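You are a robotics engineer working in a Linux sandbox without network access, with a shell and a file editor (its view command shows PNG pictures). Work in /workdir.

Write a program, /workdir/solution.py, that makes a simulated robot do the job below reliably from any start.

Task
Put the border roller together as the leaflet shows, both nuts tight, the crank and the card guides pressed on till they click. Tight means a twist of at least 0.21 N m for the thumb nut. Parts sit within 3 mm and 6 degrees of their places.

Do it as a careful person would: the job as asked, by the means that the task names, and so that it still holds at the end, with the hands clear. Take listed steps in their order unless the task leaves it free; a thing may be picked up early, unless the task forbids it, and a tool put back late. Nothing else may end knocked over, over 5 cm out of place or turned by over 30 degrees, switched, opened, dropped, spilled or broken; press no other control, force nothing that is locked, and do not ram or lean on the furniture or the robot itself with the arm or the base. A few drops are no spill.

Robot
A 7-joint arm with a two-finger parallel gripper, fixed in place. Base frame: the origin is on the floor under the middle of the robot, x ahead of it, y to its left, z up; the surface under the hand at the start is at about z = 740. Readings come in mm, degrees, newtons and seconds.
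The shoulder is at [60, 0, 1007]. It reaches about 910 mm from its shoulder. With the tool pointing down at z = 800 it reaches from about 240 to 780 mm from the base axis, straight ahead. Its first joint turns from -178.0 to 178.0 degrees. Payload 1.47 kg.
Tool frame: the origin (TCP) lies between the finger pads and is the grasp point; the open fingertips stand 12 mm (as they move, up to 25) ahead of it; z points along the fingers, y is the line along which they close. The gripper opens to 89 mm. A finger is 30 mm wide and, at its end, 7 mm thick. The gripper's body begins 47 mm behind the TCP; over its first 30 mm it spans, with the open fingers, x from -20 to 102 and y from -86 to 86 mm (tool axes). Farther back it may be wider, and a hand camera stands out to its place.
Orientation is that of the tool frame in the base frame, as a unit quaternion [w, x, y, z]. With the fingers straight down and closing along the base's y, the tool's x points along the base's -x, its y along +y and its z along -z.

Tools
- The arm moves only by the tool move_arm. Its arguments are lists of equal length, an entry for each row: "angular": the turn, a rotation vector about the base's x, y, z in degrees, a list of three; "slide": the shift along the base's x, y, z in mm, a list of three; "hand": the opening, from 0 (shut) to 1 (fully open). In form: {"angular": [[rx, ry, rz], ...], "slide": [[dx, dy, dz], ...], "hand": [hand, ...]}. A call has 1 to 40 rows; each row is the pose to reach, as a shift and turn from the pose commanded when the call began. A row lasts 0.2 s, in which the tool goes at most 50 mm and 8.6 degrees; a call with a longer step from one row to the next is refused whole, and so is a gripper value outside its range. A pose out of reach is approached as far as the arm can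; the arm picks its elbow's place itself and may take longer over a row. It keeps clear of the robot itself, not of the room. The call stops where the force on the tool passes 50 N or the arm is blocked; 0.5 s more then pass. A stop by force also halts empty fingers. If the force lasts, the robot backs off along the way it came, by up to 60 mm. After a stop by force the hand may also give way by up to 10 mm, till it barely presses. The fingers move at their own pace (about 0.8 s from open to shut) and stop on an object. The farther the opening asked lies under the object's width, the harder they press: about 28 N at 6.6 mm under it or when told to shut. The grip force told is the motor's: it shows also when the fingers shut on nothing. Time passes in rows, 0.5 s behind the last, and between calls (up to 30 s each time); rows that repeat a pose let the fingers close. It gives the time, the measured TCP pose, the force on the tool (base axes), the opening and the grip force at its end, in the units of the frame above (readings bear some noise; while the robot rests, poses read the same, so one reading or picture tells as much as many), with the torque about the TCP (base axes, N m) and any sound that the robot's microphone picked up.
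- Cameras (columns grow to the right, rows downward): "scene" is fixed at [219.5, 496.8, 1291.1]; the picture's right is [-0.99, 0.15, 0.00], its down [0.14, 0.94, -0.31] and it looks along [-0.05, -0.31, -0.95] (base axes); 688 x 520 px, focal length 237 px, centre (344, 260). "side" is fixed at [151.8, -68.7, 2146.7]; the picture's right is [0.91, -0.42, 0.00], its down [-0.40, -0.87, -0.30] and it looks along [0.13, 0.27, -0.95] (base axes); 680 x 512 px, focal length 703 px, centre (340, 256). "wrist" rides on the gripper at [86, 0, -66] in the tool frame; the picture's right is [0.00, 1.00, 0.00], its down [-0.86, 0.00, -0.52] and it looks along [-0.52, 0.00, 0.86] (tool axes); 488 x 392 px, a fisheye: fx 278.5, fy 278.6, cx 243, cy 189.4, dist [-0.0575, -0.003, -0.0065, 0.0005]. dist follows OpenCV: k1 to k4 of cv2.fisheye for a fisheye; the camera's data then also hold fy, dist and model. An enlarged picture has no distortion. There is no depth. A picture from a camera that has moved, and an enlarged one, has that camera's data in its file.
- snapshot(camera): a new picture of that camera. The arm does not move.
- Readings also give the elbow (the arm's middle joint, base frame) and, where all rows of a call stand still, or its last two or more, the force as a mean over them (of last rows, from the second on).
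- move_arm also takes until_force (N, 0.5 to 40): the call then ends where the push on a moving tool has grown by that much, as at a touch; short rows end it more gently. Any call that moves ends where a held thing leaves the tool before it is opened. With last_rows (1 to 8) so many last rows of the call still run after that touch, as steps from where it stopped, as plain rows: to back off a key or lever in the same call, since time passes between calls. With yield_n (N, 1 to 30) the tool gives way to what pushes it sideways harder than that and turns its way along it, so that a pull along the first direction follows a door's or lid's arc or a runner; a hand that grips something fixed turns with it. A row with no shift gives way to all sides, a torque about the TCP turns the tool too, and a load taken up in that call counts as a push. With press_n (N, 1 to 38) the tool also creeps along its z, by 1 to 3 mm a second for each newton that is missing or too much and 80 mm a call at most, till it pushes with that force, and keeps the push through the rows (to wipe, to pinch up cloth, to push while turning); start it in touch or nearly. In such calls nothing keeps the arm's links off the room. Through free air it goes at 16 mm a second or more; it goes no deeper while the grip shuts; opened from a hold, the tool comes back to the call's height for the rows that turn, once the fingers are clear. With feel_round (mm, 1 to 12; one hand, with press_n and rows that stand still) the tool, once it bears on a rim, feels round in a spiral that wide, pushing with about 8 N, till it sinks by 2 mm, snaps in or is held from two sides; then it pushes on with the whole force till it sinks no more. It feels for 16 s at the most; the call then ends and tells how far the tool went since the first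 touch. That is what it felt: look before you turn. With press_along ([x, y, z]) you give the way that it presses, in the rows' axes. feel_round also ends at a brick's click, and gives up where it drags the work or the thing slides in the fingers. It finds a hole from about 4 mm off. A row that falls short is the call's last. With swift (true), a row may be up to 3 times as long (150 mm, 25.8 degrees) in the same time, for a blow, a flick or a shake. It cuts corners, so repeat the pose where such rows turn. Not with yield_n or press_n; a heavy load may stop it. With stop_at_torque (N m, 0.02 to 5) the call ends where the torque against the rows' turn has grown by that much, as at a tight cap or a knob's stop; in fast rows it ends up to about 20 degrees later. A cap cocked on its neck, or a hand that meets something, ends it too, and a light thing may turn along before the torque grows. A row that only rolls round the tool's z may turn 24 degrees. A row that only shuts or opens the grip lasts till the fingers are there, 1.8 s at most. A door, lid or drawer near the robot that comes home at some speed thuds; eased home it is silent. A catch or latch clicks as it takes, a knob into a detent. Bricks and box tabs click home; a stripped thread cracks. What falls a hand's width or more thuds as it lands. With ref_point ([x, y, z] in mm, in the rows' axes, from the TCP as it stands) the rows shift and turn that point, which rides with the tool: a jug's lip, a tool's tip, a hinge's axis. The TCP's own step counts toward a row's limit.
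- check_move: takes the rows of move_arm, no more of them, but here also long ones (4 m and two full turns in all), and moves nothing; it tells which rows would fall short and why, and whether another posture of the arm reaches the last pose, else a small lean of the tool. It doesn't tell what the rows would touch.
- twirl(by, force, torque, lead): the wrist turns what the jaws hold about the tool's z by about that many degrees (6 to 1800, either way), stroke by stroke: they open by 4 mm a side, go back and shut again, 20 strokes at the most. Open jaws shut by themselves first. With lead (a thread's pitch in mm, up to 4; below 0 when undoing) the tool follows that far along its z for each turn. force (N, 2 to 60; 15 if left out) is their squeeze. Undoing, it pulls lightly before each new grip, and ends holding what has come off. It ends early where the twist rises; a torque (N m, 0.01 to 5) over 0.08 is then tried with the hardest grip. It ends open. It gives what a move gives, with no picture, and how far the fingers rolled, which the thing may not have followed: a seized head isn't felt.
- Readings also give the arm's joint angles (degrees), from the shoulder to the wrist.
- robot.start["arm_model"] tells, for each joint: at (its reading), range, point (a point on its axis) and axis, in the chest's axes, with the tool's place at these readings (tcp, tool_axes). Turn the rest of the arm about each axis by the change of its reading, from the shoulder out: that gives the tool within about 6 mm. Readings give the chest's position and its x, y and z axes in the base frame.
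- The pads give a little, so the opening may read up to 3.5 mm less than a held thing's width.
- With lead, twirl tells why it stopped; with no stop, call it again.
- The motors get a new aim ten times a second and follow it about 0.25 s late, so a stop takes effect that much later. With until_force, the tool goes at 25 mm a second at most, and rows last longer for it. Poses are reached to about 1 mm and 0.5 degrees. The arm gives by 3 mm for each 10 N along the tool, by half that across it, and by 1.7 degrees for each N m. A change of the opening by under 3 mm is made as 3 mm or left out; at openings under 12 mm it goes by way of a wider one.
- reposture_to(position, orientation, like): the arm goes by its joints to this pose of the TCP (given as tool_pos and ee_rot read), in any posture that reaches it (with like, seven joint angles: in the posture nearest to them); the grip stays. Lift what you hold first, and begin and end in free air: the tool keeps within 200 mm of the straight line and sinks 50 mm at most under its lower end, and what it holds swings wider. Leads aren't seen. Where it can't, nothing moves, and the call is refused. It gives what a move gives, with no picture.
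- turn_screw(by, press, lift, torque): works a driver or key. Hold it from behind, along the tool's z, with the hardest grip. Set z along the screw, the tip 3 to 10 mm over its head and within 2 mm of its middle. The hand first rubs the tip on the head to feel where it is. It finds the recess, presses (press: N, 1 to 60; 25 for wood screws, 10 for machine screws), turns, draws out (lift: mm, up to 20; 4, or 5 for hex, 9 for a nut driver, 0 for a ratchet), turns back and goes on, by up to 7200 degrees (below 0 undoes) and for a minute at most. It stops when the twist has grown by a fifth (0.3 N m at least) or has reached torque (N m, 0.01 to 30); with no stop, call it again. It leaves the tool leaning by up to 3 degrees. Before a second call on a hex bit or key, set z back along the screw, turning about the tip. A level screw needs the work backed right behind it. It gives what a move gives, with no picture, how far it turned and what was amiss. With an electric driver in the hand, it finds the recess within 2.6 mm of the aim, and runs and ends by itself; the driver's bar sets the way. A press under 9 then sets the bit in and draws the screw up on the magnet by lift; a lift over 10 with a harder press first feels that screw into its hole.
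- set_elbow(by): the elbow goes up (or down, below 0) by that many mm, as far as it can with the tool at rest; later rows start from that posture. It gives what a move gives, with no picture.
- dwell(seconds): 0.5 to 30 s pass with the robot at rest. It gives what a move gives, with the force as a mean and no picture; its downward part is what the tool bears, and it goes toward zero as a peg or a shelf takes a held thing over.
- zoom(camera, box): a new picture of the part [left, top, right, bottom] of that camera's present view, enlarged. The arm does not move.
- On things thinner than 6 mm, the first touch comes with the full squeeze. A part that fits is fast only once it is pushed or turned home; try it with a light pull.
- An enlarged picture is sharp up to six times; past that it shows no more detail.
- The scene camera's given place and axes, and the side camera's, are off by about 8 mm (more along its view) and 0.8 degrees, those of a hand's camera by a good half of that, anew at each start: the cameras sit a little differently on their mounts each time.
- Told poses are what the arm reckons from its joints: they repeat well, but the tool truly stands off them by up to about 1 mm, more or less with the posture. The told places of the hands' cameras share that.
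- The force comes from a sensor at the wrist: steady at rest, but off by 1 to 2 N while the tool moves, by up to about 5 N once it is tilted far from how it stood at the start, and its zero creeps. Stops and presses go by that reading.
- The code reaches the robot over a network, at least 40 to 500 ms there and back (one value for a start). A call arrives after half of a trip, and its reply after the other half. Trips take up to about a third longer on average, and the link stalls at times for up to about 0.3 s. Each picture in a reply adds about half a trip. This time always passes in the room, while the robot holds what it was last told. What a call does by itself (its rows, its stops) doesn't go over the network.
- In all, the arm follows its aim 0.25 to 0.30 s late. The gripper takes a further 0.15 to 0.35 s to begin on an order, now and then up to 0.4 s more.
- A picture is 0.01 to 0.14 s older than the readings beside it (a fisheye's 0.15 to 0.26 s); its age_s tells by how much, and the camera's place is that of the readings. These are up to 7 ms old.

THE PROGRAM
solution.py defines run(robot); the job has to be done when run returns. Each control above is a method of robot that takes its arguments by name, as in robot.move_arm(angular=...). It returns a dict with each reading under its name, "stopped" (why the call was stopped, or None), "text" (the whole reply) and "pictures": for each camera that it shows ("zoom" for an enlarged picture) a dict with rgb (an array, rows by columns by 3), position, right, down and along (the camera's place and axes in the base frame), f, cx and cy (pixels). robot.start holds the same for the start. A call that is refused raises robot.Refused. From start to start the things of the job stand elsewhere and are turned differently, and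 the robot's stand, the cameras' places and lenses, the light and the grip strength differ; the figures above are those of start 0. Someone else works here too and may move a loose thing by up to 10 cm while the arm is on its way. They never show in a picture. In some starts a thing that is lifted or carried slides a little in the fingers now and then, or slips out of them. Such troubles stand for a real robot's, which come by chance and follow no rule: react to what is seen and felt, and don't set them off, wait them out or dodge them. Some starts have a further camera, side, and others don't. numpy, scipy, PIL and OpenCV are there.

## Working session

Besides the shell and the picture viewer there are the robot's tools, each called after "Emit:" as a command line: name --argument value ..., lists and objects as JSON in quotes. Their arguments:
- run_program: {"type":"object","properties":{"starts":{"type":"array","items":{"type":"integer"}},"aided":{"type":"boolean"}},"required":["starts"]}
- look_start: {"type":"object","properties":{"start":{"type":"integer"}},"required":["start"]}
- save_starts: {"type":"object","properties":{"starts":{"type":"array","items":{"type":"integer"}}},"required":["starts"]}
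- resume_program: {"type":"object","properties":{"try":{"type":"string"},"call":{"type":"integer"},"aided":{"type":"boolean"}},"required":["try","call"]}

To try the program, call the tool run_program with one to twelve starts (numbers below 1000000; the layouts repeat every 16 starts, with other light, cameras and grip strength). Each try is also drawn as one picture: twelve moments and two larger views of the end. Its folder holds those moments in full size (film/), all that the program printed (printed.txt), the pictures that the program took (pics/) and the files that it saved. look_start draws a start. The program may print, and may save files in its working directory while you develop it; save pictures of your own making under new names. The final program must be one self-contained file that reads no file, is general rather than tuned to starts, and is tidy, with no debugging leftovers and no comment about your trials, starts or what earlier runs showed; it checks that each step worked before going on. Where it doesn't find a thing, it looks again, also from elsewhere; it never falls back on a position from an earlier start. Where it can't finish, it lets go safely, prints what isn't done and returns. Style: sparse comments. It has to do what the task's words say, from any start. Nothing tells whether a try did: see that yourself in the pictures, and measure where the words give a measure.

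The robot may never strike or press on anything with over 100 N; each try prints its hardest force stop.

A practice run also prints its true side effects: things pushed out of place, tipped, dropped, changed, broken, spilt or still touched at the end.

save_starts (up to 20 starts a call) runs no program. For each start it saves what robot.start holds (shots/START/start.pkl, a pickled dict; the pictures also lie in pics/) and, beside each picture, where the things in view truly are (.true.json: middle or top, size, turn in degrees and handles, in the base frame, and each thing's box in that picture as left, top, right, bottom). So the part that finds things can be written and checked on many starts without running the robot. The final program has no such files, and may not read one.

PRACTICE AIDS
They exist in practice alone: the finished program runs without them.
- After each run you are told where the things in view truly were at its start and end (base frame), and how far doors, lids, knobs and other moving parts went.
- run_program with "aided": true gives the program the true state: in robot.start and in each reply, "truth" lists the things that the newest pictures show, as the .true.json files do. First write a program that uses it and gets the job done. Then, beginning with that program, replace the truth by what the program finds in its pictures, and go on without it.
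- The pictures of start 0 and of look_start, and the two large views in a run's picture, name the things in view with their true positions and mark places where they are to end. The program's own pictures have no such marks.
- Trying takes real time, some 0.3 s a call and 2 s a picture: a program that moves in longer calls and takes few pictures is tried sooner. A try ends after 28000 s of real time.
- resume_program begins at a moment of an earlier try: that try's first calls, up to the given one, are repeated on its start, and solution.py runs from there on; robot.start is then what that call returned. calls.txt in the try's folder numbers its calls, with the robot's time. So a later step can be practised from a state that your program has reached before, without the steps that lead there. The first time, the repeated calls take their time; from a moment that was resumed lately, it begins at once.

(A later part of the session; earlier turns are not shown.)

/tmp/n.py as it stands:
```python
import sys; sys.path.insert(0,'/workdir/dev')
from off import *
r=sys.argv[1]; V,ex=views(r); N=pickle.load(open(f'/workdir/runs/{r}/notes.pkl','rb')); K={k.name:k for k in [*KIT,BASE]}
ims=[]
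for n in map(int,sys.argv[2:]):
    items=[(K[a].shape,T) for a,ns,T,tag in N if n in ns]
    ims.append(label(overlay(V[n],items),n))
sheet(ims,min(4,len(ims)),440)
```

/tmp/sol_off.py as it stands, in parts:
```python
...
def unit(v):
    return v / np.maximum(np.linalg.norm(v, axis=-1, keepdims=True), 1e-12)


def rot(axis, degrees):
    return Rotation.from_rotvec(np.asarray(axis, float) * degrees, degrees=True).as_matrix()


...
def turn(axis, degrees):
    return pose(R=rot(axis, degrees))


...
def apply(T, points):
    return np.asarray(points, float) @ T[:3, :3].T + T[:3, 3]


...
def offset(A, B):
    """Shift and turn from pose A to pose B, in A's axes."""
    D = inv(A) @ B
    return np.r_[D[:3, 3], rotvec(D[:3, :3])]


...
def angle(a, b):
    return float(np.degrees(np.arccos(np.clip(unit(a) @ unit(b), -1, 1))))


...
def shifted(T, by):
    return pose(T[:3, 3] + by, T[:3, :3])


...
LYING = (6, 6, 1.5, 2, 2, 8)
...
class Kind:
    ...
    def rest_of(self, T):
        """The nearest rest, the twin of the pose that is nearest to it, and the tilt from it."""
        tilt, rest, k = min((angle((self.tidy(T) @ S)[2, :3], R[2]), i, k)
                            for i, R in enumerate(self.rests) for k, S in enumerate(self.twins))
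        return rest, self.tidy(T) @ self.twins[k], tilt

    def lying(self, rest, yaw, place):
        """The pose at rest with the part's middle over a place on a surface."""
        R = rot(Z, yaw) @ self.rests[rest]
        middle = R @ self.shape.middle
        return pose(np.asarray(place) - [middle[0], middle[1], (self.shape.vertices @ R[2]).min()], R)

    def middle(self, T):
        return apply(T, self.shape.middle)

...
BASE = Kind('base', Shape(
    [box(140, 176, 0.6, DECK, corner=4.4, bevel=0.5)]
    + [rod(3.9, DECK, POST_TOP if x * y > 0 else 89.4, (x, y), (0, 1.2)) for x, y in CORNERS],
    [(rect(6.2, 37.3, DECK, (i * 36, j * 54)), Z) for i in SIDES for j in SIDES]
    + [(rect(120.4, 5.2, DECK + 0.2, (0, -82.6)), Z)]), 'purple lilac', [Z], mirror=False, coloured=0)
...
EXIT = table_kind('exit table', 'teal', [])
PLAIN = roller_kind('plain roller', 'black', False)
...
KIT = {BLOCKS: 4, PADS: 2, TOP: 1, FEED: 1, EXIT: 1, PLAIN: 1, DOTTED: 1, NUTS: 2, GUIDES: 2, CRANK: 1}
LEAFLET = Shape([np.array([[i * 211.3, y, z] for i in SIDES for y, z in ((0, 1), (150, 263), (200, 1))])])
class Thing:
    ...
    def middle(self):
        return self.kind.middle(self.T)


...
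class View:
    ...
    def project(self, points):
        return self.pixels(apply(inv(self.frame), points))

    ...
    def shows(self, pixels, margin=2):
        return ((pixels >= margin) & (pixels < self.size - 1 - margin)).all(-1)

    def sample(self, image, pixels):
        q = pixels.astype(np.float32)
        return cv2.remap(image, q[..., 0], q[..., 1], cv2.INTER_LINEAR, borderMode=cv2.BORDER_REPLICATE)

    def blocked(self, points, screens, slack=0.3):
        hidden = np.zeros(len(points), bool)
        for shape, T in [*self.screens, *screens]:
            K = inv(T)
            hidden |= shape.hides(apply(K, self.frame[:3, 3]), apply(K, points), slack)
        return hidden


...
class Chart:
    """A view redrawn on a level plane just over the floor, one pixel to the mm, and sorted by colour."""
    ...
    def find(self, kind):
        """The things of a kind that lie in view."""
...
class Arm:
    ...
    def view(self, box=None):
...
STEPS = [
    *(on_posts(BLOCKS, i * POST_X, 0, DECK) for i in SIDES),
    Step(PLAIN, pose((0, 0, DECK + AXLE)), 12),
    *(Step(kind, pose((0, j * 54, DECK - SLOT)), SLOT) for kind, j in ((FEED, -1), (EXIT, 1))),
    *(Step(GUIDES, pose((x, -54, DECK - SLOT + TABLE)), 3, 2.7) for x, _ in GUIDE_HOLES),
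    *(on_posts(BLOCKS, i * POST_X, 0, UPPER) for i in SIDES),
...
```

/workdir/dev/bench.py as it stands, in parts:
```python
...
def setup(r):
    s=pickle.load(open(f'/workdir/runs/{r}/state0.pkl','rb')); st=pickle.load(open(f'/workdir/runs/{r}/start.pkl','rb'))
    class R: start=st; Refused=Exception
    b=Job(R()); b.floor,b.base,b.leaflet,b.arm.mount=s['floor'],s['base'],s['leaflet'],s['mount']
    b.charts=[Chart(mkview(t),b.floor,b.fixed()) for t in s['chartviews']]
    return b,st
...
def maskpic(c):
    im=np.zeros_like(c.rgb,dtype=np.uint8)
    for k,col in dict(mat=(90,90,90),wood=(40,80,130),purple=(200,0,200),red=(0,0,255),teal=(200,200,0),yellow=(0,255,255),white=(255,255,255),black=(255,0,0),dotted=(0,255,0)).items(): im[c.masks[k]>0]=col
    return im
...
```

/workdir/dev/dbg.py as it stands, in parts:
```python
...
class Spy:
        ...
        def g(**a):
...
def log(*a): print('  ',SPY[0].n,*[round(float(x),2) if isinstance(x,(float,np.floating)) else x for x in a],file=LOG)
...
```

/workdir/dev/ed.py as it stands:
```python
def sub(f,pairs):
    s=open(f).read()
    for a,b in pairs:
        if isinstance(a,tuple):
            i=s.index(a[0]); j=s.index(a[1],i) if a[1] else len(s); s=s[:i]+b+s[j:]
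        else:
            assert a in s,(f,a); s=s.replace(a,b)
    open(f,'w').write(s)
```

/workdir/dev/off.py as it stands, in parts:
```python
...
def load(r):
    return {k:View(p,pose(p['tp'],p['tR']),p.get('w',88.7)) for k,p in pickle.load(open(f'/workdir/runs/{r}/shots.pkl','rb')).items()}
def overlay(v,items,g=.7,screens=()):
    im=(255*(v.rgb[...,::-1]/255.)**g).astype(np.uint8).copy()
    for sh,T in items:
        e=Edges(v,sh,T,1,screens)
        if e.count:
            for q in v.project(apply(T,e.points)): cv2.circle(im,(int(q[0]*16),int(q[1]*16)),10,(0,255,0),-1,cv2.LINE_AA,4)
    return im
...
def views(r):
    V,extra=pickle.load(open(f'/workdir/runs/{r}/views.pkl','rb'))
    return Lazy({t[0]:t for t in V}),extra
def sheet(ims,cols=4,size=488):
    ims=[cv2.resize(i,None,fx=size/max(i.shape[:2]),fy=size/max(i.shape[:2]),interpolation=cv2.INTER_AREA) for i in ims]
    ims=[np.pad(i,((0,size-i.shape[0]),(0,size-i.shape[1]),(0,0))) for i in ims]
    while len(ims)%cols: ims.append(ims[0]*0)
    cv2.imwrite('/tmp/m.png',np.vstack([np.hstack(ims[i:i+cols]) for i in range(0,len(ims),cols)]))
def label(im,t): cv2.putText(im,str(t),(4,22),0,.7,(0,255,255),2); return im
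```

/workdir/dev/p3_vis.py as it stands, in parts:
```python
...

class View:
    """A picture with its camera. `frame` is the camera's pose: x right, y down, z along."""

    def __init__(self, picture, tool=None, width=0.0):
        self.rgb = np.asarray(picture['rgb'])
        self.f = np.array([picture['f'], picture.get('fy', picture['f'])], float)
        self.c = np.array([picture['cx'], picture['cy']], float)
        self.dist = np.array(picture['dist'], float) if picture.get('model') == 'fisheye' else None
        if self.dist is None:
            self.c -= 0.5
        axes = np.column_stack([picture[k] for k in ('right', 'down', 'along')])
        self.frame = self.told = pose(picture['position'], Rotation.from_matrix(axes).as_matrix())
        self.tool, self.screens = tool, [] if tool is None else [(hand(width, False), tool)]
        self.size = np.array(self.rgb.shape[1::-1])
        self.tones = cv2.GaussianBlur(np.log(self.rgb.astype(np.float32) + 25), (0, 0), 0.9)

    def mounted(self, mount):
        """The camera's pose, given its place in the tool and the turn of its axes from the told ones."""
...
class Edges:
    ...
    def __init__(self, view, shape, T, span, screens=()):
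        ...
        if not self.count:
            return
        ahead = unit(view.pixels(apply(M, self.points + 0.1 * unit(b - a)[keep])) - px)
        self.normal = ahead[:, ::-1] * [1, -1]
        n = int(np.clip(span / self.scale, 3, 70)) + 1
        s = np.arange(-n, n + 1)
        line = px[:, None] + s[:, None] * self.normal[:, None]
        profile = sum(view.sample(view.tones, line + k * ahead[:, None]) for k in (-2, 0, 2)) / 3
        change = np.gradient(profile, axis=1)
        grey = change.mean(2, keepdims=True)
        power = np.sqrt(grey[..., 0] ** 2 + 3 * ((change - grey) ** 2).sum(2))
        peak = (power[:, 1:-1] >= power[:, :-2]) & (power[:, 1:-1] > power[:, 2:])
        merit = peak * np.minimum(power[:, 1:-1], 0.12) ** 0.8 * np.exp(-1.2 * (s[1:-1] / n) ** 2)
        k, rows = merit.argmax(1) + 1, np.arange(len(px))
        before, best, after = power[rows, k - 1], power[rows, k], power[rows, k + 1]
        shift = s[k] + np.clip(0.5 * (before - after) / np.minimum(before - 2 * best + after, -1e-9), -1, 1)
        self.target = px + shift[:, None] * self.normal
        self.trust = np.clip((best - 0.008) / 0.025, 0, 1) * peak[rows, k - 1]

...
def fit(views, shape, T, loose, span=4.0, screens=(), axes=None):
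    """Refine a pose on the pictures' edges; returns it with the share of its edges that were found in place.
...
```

View /tmp/m.png

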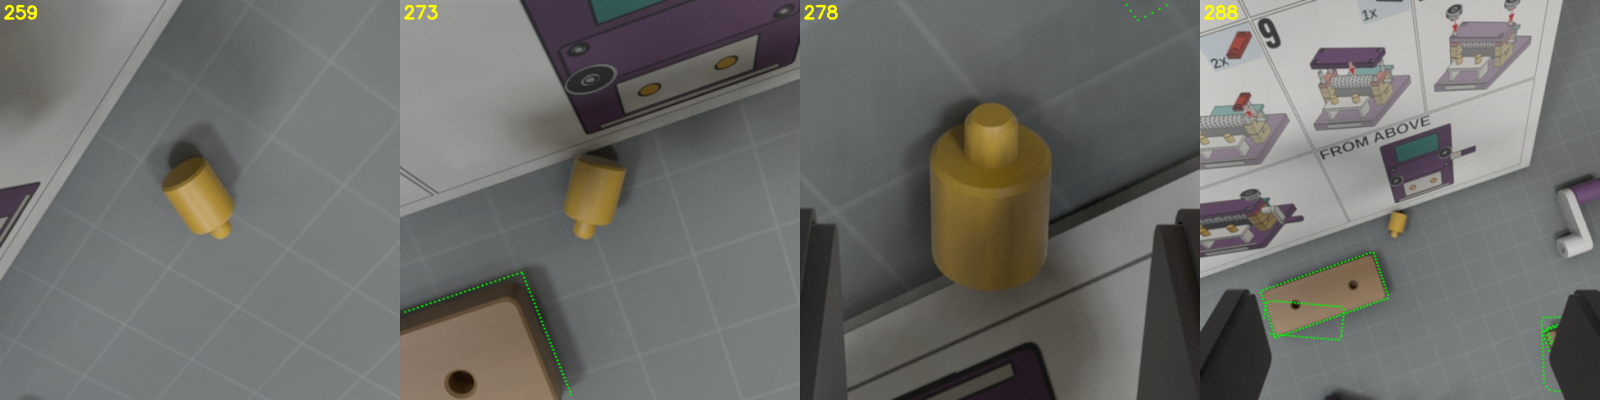

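```bash
cd /workdir/runs; rm -rf 019_start7/pics; grep -A16 "STEP 11 " 019_start13/log.txt | cut -c1-170; grep -A30 "STEP 4 " 019_start15/log.txt | cut -c1-150;  grep -E 'MISHAP|STOP|HEARD|moved|no gr|touched|REFUSED' 019_start15/log.txt | cut -c1-100 | head -4
```

```text
STEP 11 pressure pad 614 126
   714 MISHAP no pressure pad is to be seen 12 ['mount', 'fetch', 'next_thing']
   718 base 0.75 [-0.63 -0.28  0.01 -0.    0.   -0.14]
   822 MISHAP no pressure pad is to be seen 12 ['mount', 'fetch', 'next_thing']
   826 base 0.77 [ 0.09 -0.06  0.01 -0.    0.    0.04]
   932 MISHAP no pressure pad is to be seen 12 ['mount', 'fetch', 'next_thing']
   936 base 0.73 [ 0.05  0.15  0.01 -0.    0.   -0.03]
   1040 MISHAP no pressure pad is to be seen 12 ['mount', 'fetch', 'next_thing']
   1044 base 0.75 [-0.02  0.11  0.01 -0.    0.    0.01]
   1148 MISHAP no pressure pad is to be seen 12 ['mount', 'fetch', 'next_thing']
   1152 base 0.79 [-0.12 -0.2   0.02 -0.    0.    0.02]
   1256 MISHAP no pressure pad is to be seen 12 ['mount', 'fetch', 'next_thing']
   1260 base 0.74 [ 0.13 -0.05  0.01 -0.    0.   -0.01]
   1364 MISHAP no pressure pad is to be seen 12 ['mount', 'fetch', 'next_thing']
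   1368 base 0.8 [-0.38  0.04  0.01 -0.    0.    0.02]
   1472 MISHAP no pressure pad is to be seen 12 ['mount', 'fetch', 'next_thing']
Traceback (most recent call last):
STEP 4 exit table 205 46
   248 examine exit table [0.81, 0.81] (3, 0.00026354099265604855) [236.95 688.67 760.37]
   253 take False lean 65 0.7 [-0.49 -0.41  0.01  0.    0.   -0.28] [236.32 688.72 760.37]
   258 gripped 36.0 [-0.22 -0.35 -0.34 -0.29 -0.28  0.  ]
   263 held [ 0.03  0.04  0.05 -0.02  0.19  0.11] 0.78 [ 0.03  0.03  0.06 -0.06  0.21  0.1 ]
   265 laid 0.58
   271 examine exit table [0.28] (1, 0.00012347881225649476) [384.4  469.03 788.92]
   352 MISHAP no exit table is to be seen 12 ['mount', 'fetch', 'next_thing']
   355 base 0.71 [-0.59 -0.39 -0.    0.    0.    0.02]
   436 MISHAP no exit table is to be seen 12 ['mount', 'fetch', 'next_thing']
   439 base 0.69 [-0.27  0.04  0.    0.   -0.    0.02]
   523 examine exit table [0.38, 0.66] (1, 3.1893024114165285) [387.84 474.43 786.67]
   604 MISHAP no exit table is to be seen 12 ['mount', 'fetch', 'next_thing']
   607 base 0.72 [-0.11 -0.1  -0.    0.    0.   -0.02]
   689 MISHAP no exit table is to be seen 12 ['mount', 'fetch', 'next_thing']
   692 base 0.7 [-0.08  0.12 -0.    0.    0.    0.02]
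   773 MISHAP no exit table is to be seen 12 ['mount', 'fetch', 'next_thing']
   776 base 0.7 [ 0.11  0.05  0.01 -0.    0.    0.1 ]
   858 MISHAP no exit table is to be seen 12 ['mount', 'fetch', 'next_thing']
   861 base 0.7 [-0.09  0.15  0.    0.   -0.   -0.11]
   943 MISHAP no exit table is to be seen 12 ['mount', 'fetch', 'next_thing']
   946 base 0.71 [-0.05 -0.17  0.01  0.   -0.    0.03]
   1027 MISHAP no exit table is to be seen 12 ['mount', 'fetch', 'next_thing']
Traceback (most recent call last):
  File "solution.py", line 1921, in run
    j.do(step)
    ~~~~^^^^^^
  File "solution.py", line 1815, in do
    raise troubled
  File "solution.py", line 1808, in do
    self.mount(step)
```

```bash
cd /workdir/dev; rm -f /tmp/m.png; python3 /tmp/n.py 019_start1 1053 1062 1072 1087
```

```text
(no output)
```

View /tmp/m.png

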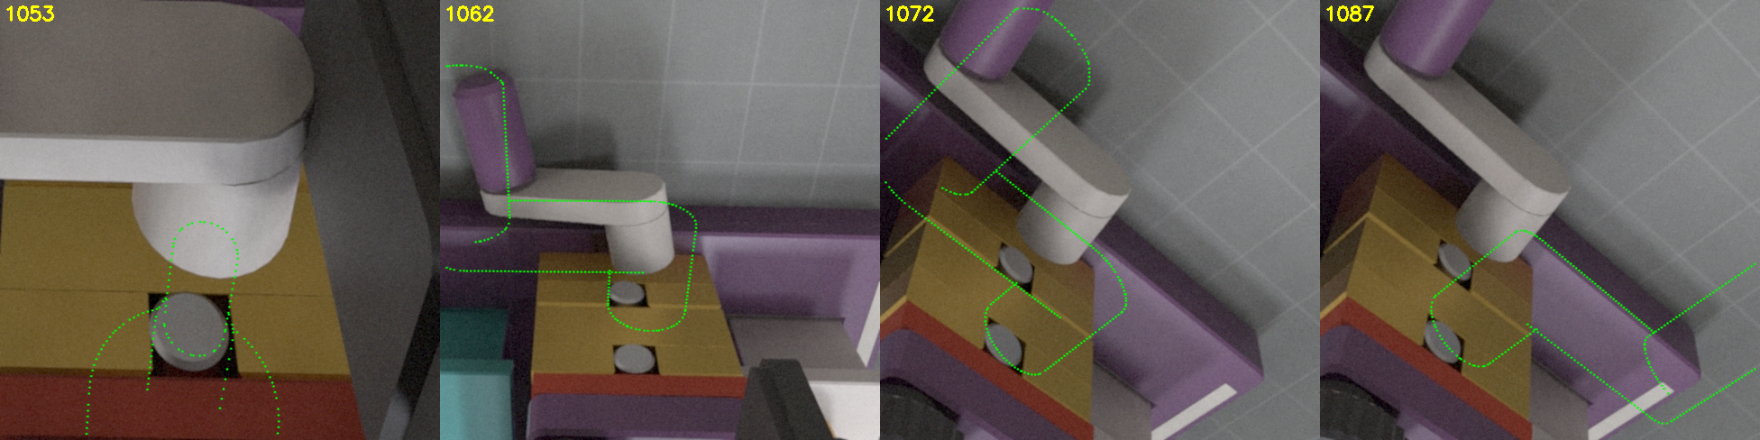

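```bash
cd /workdir/dev; rm -f /tmp/m.png; grep -A14 "STEP 9 " ../runs/019_start1/log.txt | cut -c1-150; python3 /tmp/n.py 019_start1 $(grep -A14 "STEP 9 " ../runs/019_start1/log.txt | awk '$2=="examine"||$2=="take"||$2=="sits"{print $1} $2=="held"&&!h++{print $1}' | head -4)
```

```text
STEP 9 dotted roller 414 58
   418 examine dotted roller [0.58, 0.55] (0, 3.110127594806681e-05) [556.14 186.82 768.06]
   421 take True lean 0 0.66 [ -0.43   0.13  -0.65   0.     3.3  179.91] [568.39 174.42 767.4 ]
   425 examine dotted roller [0.58, 0.54] (0, 2.2588727439225506e-06) [568.21 174.6  767.37]
   428 take True lean 0 0.68 [ 0.09 -0.04 -0.11  2.57 -0.   -0.11] [568.24 174.5  767.27]
   430 gripped 25.6 [-0.01  0.16 -0.41 -0.04 -0.11 -0.08]
   432 held [-0.02 -0.    0.03 -0.   -0.04 -0.  ] 0.81 [-0.06 -0.    0.12  0.   -0.12  0.  ]
   439 held [ 0.15 -0.07 -0.13  0.    0.07  0.04] 0.85 [ 0.48 -0.   -0.77  0.    0.68  0.01]
   440 base 0.69 [-0.24  0.01  0.02 -0.   -0.    0.08]
   443 hover 0 [-0.37 -0.02 -0.   -0.   -0.3   0.02]
   444 seat 1.44 [-2.4 -2.8  7.8] []
   448 sits None 0.65 0.94 [-0.37  1.19  1.41] 0.26
STEP 10 pressure pad 448 67
   455 examine pressure pad [0.99, 0.98] (0, 2.2940947124789083e-05) [492.4   77.63 750.12]
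   461 take True lean 0 1.0 [ 0.41  0.04  0.87 -0.05  0.59 -0.04] [492.03  77.9  750.99]
```

View /tmp/m.png

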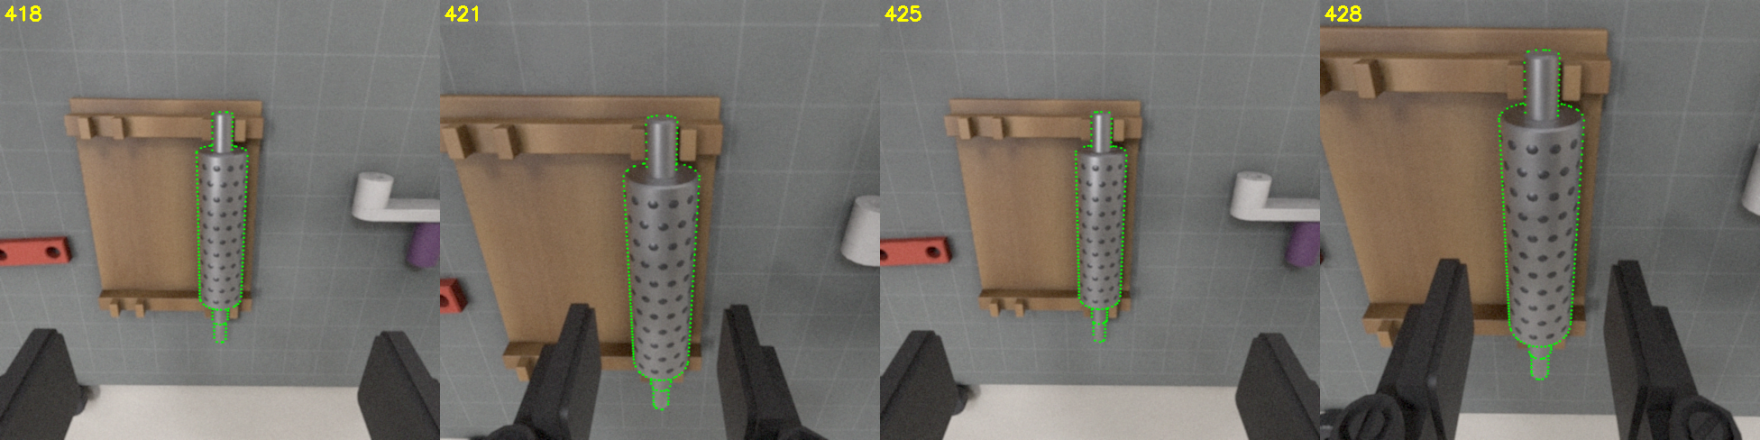

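```bash
cd /workdir/dev; cat > /tmp/d.py <<'E'
import sys; sys.path.insert(0,'/workdir/dev')
from off import *
def stub(view,T):
    across=unit(np.cross(T[:3,0],T[:3,3]-view.frame[:3,3]))
    grid=apply(T,np.outer(np.linspace(68,79,12),X))[:,None]+np.linspace(-5.5,5.5,23)[:,None]*across
    px=view.project(grid)
    if not view.shows(px).all() or view.blocked(grid.reshape(-1,3),[(PLAIN.shape,T)]).mean()>0.1: return np.nan
    return np.abs(np.diff(np.median(view.sample(view.tones,px),axis=0),axis=0)).sum()/3
for r in ['019_start%d'%i for i in (1,6,8,10,11,13)]+['018_start%d'%i for i in (2,3,4,5)]:
    V,ex=views(r); out=r[4:]
    for name,ns,T,tag in pickle.load(open(f'/workdir/runs/{r}/notes.pkl','rb')):
        if name=='dotted roller':
            out+=' '+tag[0]+' '+' '.join('%.2f/%.2f'%(stub(V[n],T),stub(V[n],T@turn(Z,180))) for n in ns)
    ns=sorted(V); g=[]
    for n in ns[5:400:40]:
        v=V[n]; d=np.gradient(v.tones,axis=1); gr=d.mean(2,keepdims=True); p=np.sqrt(gr[...,0]**2+3*((d-gr)**2).sum(2)); g.append((np.median(p)*1000,np.median(p*np.exp(v.tones.mean(2)))))
    print(out,'noise',np.median(g,0),np.max(g,0))
E
python3 /tmp/d.py
```

```text
start1 m 0.47/0.16 0.51/0.22 m 0.46/0.14 0.52/nan h 0.28/nan h 0.29/nan s 0.23/0.82 p 0.70/nan noise [8.52 1.03] [10.5   1.13]
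start6 m 2.05/0.09 2.18/0.15 h 1.99/nan h 2.12/nan s 2.06/0.03 p 2.71/nan noise [4.85 0.47] [6.91 0.51]
start8 m 2.41/0.11 2.22/0.16 h 2.12/nan h 2.93/nan s 2.55/0.05 p 2.62/nan noise [10.95  0.87] [12.59  0.94]
start10 m 2.25/0.12 1.99/0.13 h 1.82/nan h 2.76/nan s 2.41/0.03 p 0.88/nan noise [6.21 0.74] [7.92 0.8 ]
start11 m 0.45/0.17 0.44/nan h nan/0.27 h nan/nan s 1.32/nan p 0.12/nan noise [7.27 0.79] [9.6  0.81]
start13 m 0.54/0.15 0.80/nan h nan/0.25 h nan/nan s 0.44/0.13 s 2.53/0.08 noise [5.93 0.57] [6.76 0.63]
start2 m 1.83/0.20 nan/0.13 m 0.58/0.15 0.75/nan h nan/nan h nan/nan s 1.18/0.16 p 0.15/nan noise [6.21 0.6 ] [9.76 0.66]
start3 m 2.12/0.11 2.22/0.13 h 2.31/nan h 3.01/nan s 2.66/0.13 p 0.11/nan noise [6.11 0.71] [7.05 0.79]
start4 m 2.28/0.14 2.47/0.17 h 2.39/nan h 3.20/nan s 2.76/0.08 noise [9.55 1.02] [16.47  1.05]
start5 m 0.50/0.16 2.03/0.12 h 1.94/nan h 2.93/nan s 2.48/0.08 p 2.55/nan noise [8.64 1.04] [10.67  1.11]
```

```bash
cd /workdir/dev; python3 - <<'E'
from ed import sub
sub('p3_vis.py',[
("(0, 0), 0.9)\n","(0, 0), 0.9)\n        self.grain = np.median(contrast(np.gradient(self.tones[::4], axis=1)) * np.exp(self.tones[::4].mean(2)))\n"),
("class View:",'''NOISE=[1.6]
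def contrast(change):
    """The strength of a change in tones; one of colour counts more than one of brightness."""
    grey = change.mean(-1, keepdims=True)
    return np.sqrt(grey[..., 0] ** 2 + 3 * ((change - grey) ** 2).sum(-1))


class View:'''),
(("        change = np.gradient(profile","        peak ="),"        power = contrast(np.gradient(profile, axis=1))\n"),
("        self.trust = np.clip((best - 0.008) / 0.025, 0, 1)","        noise = NOISE[0] * view.grain * np.exp(-profile[rows, k].mean(1))\n        self.trust = np.clip((best - np.maximum(noise, 0.008)) / 0.025, 0, 1)"),
])
E
cat > /tmp/d.py <<'E'
import sys; sys.path.insert(0,'/workdir/dev')
from off import *
import collections
from multiprocessing import Pool
K={k.name:k for k in [*KIT,BASE]}
def one(r):
    rng=np.random.default_rng(0); out=[]
    V,ex=views(r); st=0; steps=[int(l.split()[-2]) for l in open(f'/workdir/runs/{r}/log.txt') if l.startswith('STEP')]
    for name,ns,T,tag in pickle.load(open(f'/workdir/runs/{r}/notes.pkl','rb')):
        if tag not in('mat','sits') or ns[0]>700: continue
        st=sum(s<ns[0] for s in steps)-1
        scr=[(BASE.shape,ex[0])]+[(s.kind.shape,ex[0]@s.place) for s in STEPS[:st]]
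        v=V[ns[0]]; k=K[name]; row=[]
        a=rng.uniform(0,360); F=shifted(T,rot(Z,a)@[12,0,0])@turn(Z,25)
        for q in (0,1.3,1.8,2.4):
            NOISE[0]=q; row+=[fit([v],k.shape,P_,(1.5,1.5,2.5,3,3,3),3,scr)[1] for P_ in (T,F)]
        if row[0]>0.55: out.append((name,tag,row))
    return out
with Pool(2) as p: res=sum(p.map(one,['019_start%d'%i for i in (1,6,8,10,11)]+['018_start%d'%i for i in (2,3,5)]),[])
D=collections.defaultdict(list)
for n,t,row in res: D[n[:6],t].append(row)
for k in sorted(D):
    a=np.array(D[k]); print('%-7s%-5s'%k,len(a),' | '.join('%.2f %.2f  F%.2f'%(a[:,i].min(),np.median(a[:,i]),a[:,i+1].max()) for i in range(0,8,2)))
E
OMP_NUM_THREADS=1 python3 /tmp/d.py
```

```text
bearin mat   42 0.89 0.97  F0.45 | 0.89 0.97  F0.46 | 0.89 0.97  F0.39 | 0.89 0.97  F0.36
bearin sits  34 0.83 0.98  F0.70 | 0.82 0.97  F0.38 | 0.81 0.96  F0.31 | 0.78 0.96  F0.30
card g mat   31 0.81 0.99  F0.52 | 0.81 0.99  F0.42 | 0.81 0.99  F0.42 | 0.81 1.00  F0.37
card g sits  16 0.98 1.00  F0.78 | 0.98 1.00  F0.58 | 0.98 1.00  F0.49 | 0.96 1.00  F0.47
crank  mat   7 0.93 0.96  F0.21 | 0.93 0.96  F0.19 | 0.93 0.96  F0.19 | 0.93 0.96  F0.17
dotted mat   10 0.58 0.68  F0.29 | 0.55 0.68  F0.23 | 0.54 0.69  F0.18 | 0.54 0.67  F0.19
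dotted sits  8 0.66 0.82  F0.37 | 0.61 0.82  F0.32 | 0.61 0.82  F0.30 | 0.61 0.83  F0.28
exit t mat   8 0.84 0.91  F0.22 | 0.84 0.91  F0.22 | 0.84 0.91  F0.21 | 0.84 0.91  F0.20
exit t sits  8 0.99 1.00  F0.37 | 0.99 1.00  F0.18 | 0.99 0.99  F0.18 | 0.97 0.99  F0.15
feed t mat   8 0.90 0.95  F0.35 | 0.90 0.95  F0.26 | 0.90 0.95  F0.21 | 0.90 0.95  F0.18
feed t sits  8 0.91 0.98  F0.27 | 0.91 0.98  F0.17 | 0.91 0.97  F0.16 | 0.91 0.97  F0.16
plain  mat   8 0.87 0.90  F0.22 | 0.87 0.90  F0.15 | 0.87 0.90  F0.12 | 0.86 0.89  F0.11
plain  sits  8 0.86 0.91  F0.45 | 0.86 0.92  F0.27 | 0.85 0.91  F0.16 | 0.85 0.90  F0.16
pressu mat   18 0.99 1.00  F0.47 | 0.99 1.00  F0.32 | 0.99 1.00  F0.24 | 0.99 1.00  F0.21
pressu sits  17 0.89 0.94  F0.67 | 0.89 0.93  F0.38 | 0.89 0.93  F0.31 | 0.87 0.92  F0.28
thumb  mat   15 0.89 0.97  F0.55 | 0.88 0.96  F0.27 | 0.85 0.96  F0.26 | 0.82 0.92  F0.23
thumb  sits  9 0.98 0.99  F0.46 | 0.98 0.99  F0.28 | 0.98 0.99  F0.26 | 0.95 0.99  F0.22
top br mat   8 0.59 0.89  F0.18 | 0.58 0.89  F0.16 | 0.60 0.89  F0.15 | 0.60 0.89  F0.14
top br sits  7 0.88 0.93  F0.29 | 0.88 0.93  F0.20 | 0.89 0.93  F0.20 | 0.88 0.93  F0.18
```

```bash
cd /workdir/dev; sed -i '/^NOISE=/d; s/NOISE\[0\] \* view.grain/2 * view.grain/' p3_vis.py; cd ../runs; grep -A8 "STEP 10 " 019_start13/log.txt | cut -c1-170; for r in 019_start8 019_start13 019_start15 018_start2 018_start4; do for n in $(grep "left the tool; the" $r/log.txt | grep STOP | awk '{print $1}'); do echo $r; awk -v n=$n '$1+0>=n-3 && $1+0<=n' $r/calls.txt | cut -c1-60 | tr '\n' ';'; grep "^   $n STOP" $r/log.txt | sed 's/.*measured one//'; done; done
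```

```text
STEP 10 pressure pad 525 119
   528 examine pressure pad [0.99, 0.99] (0, 6.156649318399953e-06) [ 396.87 -487.04  749.23]
   533 take True lean 0 1.0 [-1.17  0.06  2.1  -0.05 -0.87 -0.  ] [ 398.01 -487.53  751.33]
   538 gripped 49.9 [-0.31 -0.26  0.28 -0.12 -0.16 -0.01]
   543 STOP reposture_to the held thing left the tool; the commanded pose is now the measured one [485.9, -145.8, 914.5] 24.0
   543 MISHAP the part slipped out of the fingers 17 ['mount', 'bring', 'travel', 'swing_to', 'call']
   549 base 0.77 [ 0.19 -0.35  0.02 -0.    0.    0.01]
   552 sits 140 0.46 0.0 [-0.17 -0.21  0.45] 0.44
   555 sits 230 0.69 0.0 [0.01 0.71 0.28] 0.28
019_start8
349 550.4 s move_arm;350 552.3 s move_arm;351 554.4 s move_arm;352 556.7 s move_arm; [403.8, 161.6, 965.9] 32.9
019_start13
540 1109.9 s move_arm;541 1112.6 s reposture_to;542 1115.3 s reposture_to;543 1117.3 s reposture_to; [485.9, -145.8, 914.5] 24.0
019_start15
62 130.8 s move_arm;63 132.9 s move_arm;64 135.1 s move_arm;65 137.6 s move_arm; [283.0, 467.2, 925.8] 15.7
018_start2
248 456.3 s move_arm;249 458.6 s move_arm;250 460.4 s move_arm;251 462.3 s move_arm; [323.5, 362.6, 814.0] 0.0
018_start4
614 1049.0 s move_arm;615 1051.2 s move_arm;616 1053.5 s move_arm;617 1055.0 s reposture_to; [523.6, 218.1, 907.0] 11.2
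018_start4
684 1156.2 s move_arm;685 1158.4 s move_arm;686 1160.6 s move_arm;687 1162.5 s move_arm; [395.5, 464.6, 903.0] 1.1
018_start4
708 1193.6 s move_arm;709 1195.8 s move_arm;710 1198.1 s move_arm;711 1199.8 s reposture_to; [434.9, 429.7, 907.4] 23.0
```

```bash
cd /workdir/dev; rm -f /tmp/m.png; cat > /tmp/d.py <<'E'
import sys; sys.path.insert(0,'/workdir/dev')
from bench import *
V,ex=views('019_start15'); W,ex=views('019_start13')
ims=[label(overlay(V[n],[]),n) for n in (253,263,271,523)]+[label(overlay(W[718],[]),718)]
sheet(ims,5,340)
E
python3 /tmp/d.py
```

```text
(no output)
```

View /tmp/m.png

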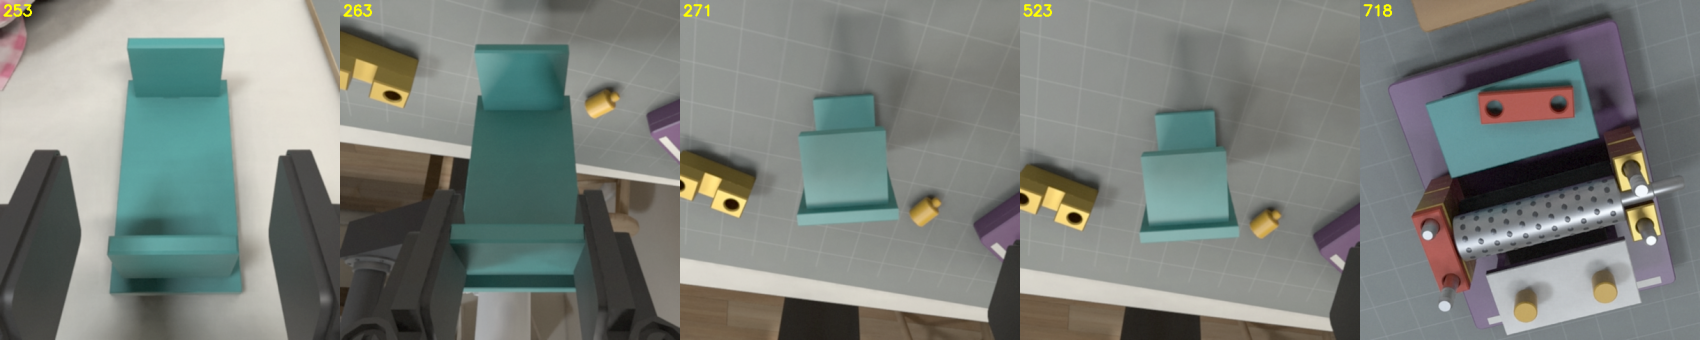

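```bash
cd /workdir/dev; rm -f /tmp/m.png; cat > /tmp/d.py <<'E'
import sys; sys.path.insert(0,'/workdir/dev')
from bench import *
r='019_start15'; V,ex=views(r); ims=[]
print([angle(R[2],X) for R in EXIT.rests],EXIT.rests[1][2])
v=V[271]; N=pickle.load(open(f'/workdir/runs/{r}/notes.pkl','rb'))
c=Chart(v,746); print([(t.merit,t.middle,EXIT.rest_of(t.T)[::2]) for t in c.find(EXIT)])
res=sorted([fit([v],EXIT.shape,EXIT.lying(1,y,[386,472,746]),LYING,5) for y in range(0,360,10)],key=lambda f:-f[1])
print([(f[1],EXIT.middle(f[0]),EXIT.rest_of(f[0])[::2]) for f in res[:2]])
H=[T for a,ns,T,tag in N if 263 in ns][0]; print(H[:3,:3],res[0][0][:3,:3])
ims+=[overlay(v,[(EXIT.shape,res[0][0])]),maskpic(c)]
for r in ['019_start7','019_start1','019_start6','019_start13','019_start15','019_start10']:
    b,st=setup(r); vs=[c.view for c in b.charts]
    T,s=fit(vs,LEAFLET,b.leaflet,(10,10,0.05,.01,.01,3),12,[(BASE.shape,b.base)]); print(r,s,offset(b.leaflet,T))
    T2,s=fit(vs,LEAFLET,T,(10,10,3,3,.01,3),4,[(BASE.shape,b.base)]); print('    ',s,offset(T,T2))
    if r[-1]=='7': ims+=[overlay(vs[k],[(LEAFLET,T)]) for k in (1,2)]
sheet(ims,4,400)
E
python3 /tmp/d.py
```

```text
[90.0, 0.0, 90.0, 90.0] [ 1. -0.  0.]
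[]
[(0.4406779661016949, array([385.37, 470.55, 788.15]), (1, 2.0336541692193824)), (0.43097643097643096, array([385.47, 470.66, 788.4 ]), (1, 2.134421708887712))]
[[ 0.01  0.87 -0.5 ]
 [-0.01 -0.5  -0.87]
 [-1.    0.01  0.  ]] [[ 0.02 -0.86 -0.51]
 [ 0.03  0.51 -0.86]
 [ 1.   -0.    0.04]]
019_start7 0.5469387755102041 [-2.21 -1.65  0.   -0.   -0.   -0.31]
     0.5867768595041323 [ 1.06 -1.6   4.86 -1.87 -1.82 -0.63]
019_start1 0.4879032258064516 [ 1.21 -0.7   0.   -0.   -0.   -0.63]
     0.6048387096774194 [ 0.29 -1.18  3.63 -1.23 -1.24 -0.41]
019_start6 0.871900826446281 [-5.13 -0.09  0.    0.    0.   -0.2 ]
     0.9176954732510288 [-0.41 -0.2   2.35  0.01  0.88  0.07]
019_start13 0.5774058577405857 [ 0.2  -2.25  0.   -0.    0.   -0.39]
     0.5815899581589958 [-0.76 -0.06  1.04 -0.    1.29  0.11]
019_start15 0.6725978647686833 [ 3.03 -4.46 -0.    0.    0.   -0.05]
     0.6737588652482269 [ 0.17  0.11 -0.29  0.39  0.43  0.14]
019_start10 0.6959706959706959 [-3.32 -1.04  0.   -0.   -0.    0.2 ]
     0.7222222222222222 [-0.63 -1.35  3.95 -0.49 -0.5  -0.21]
```

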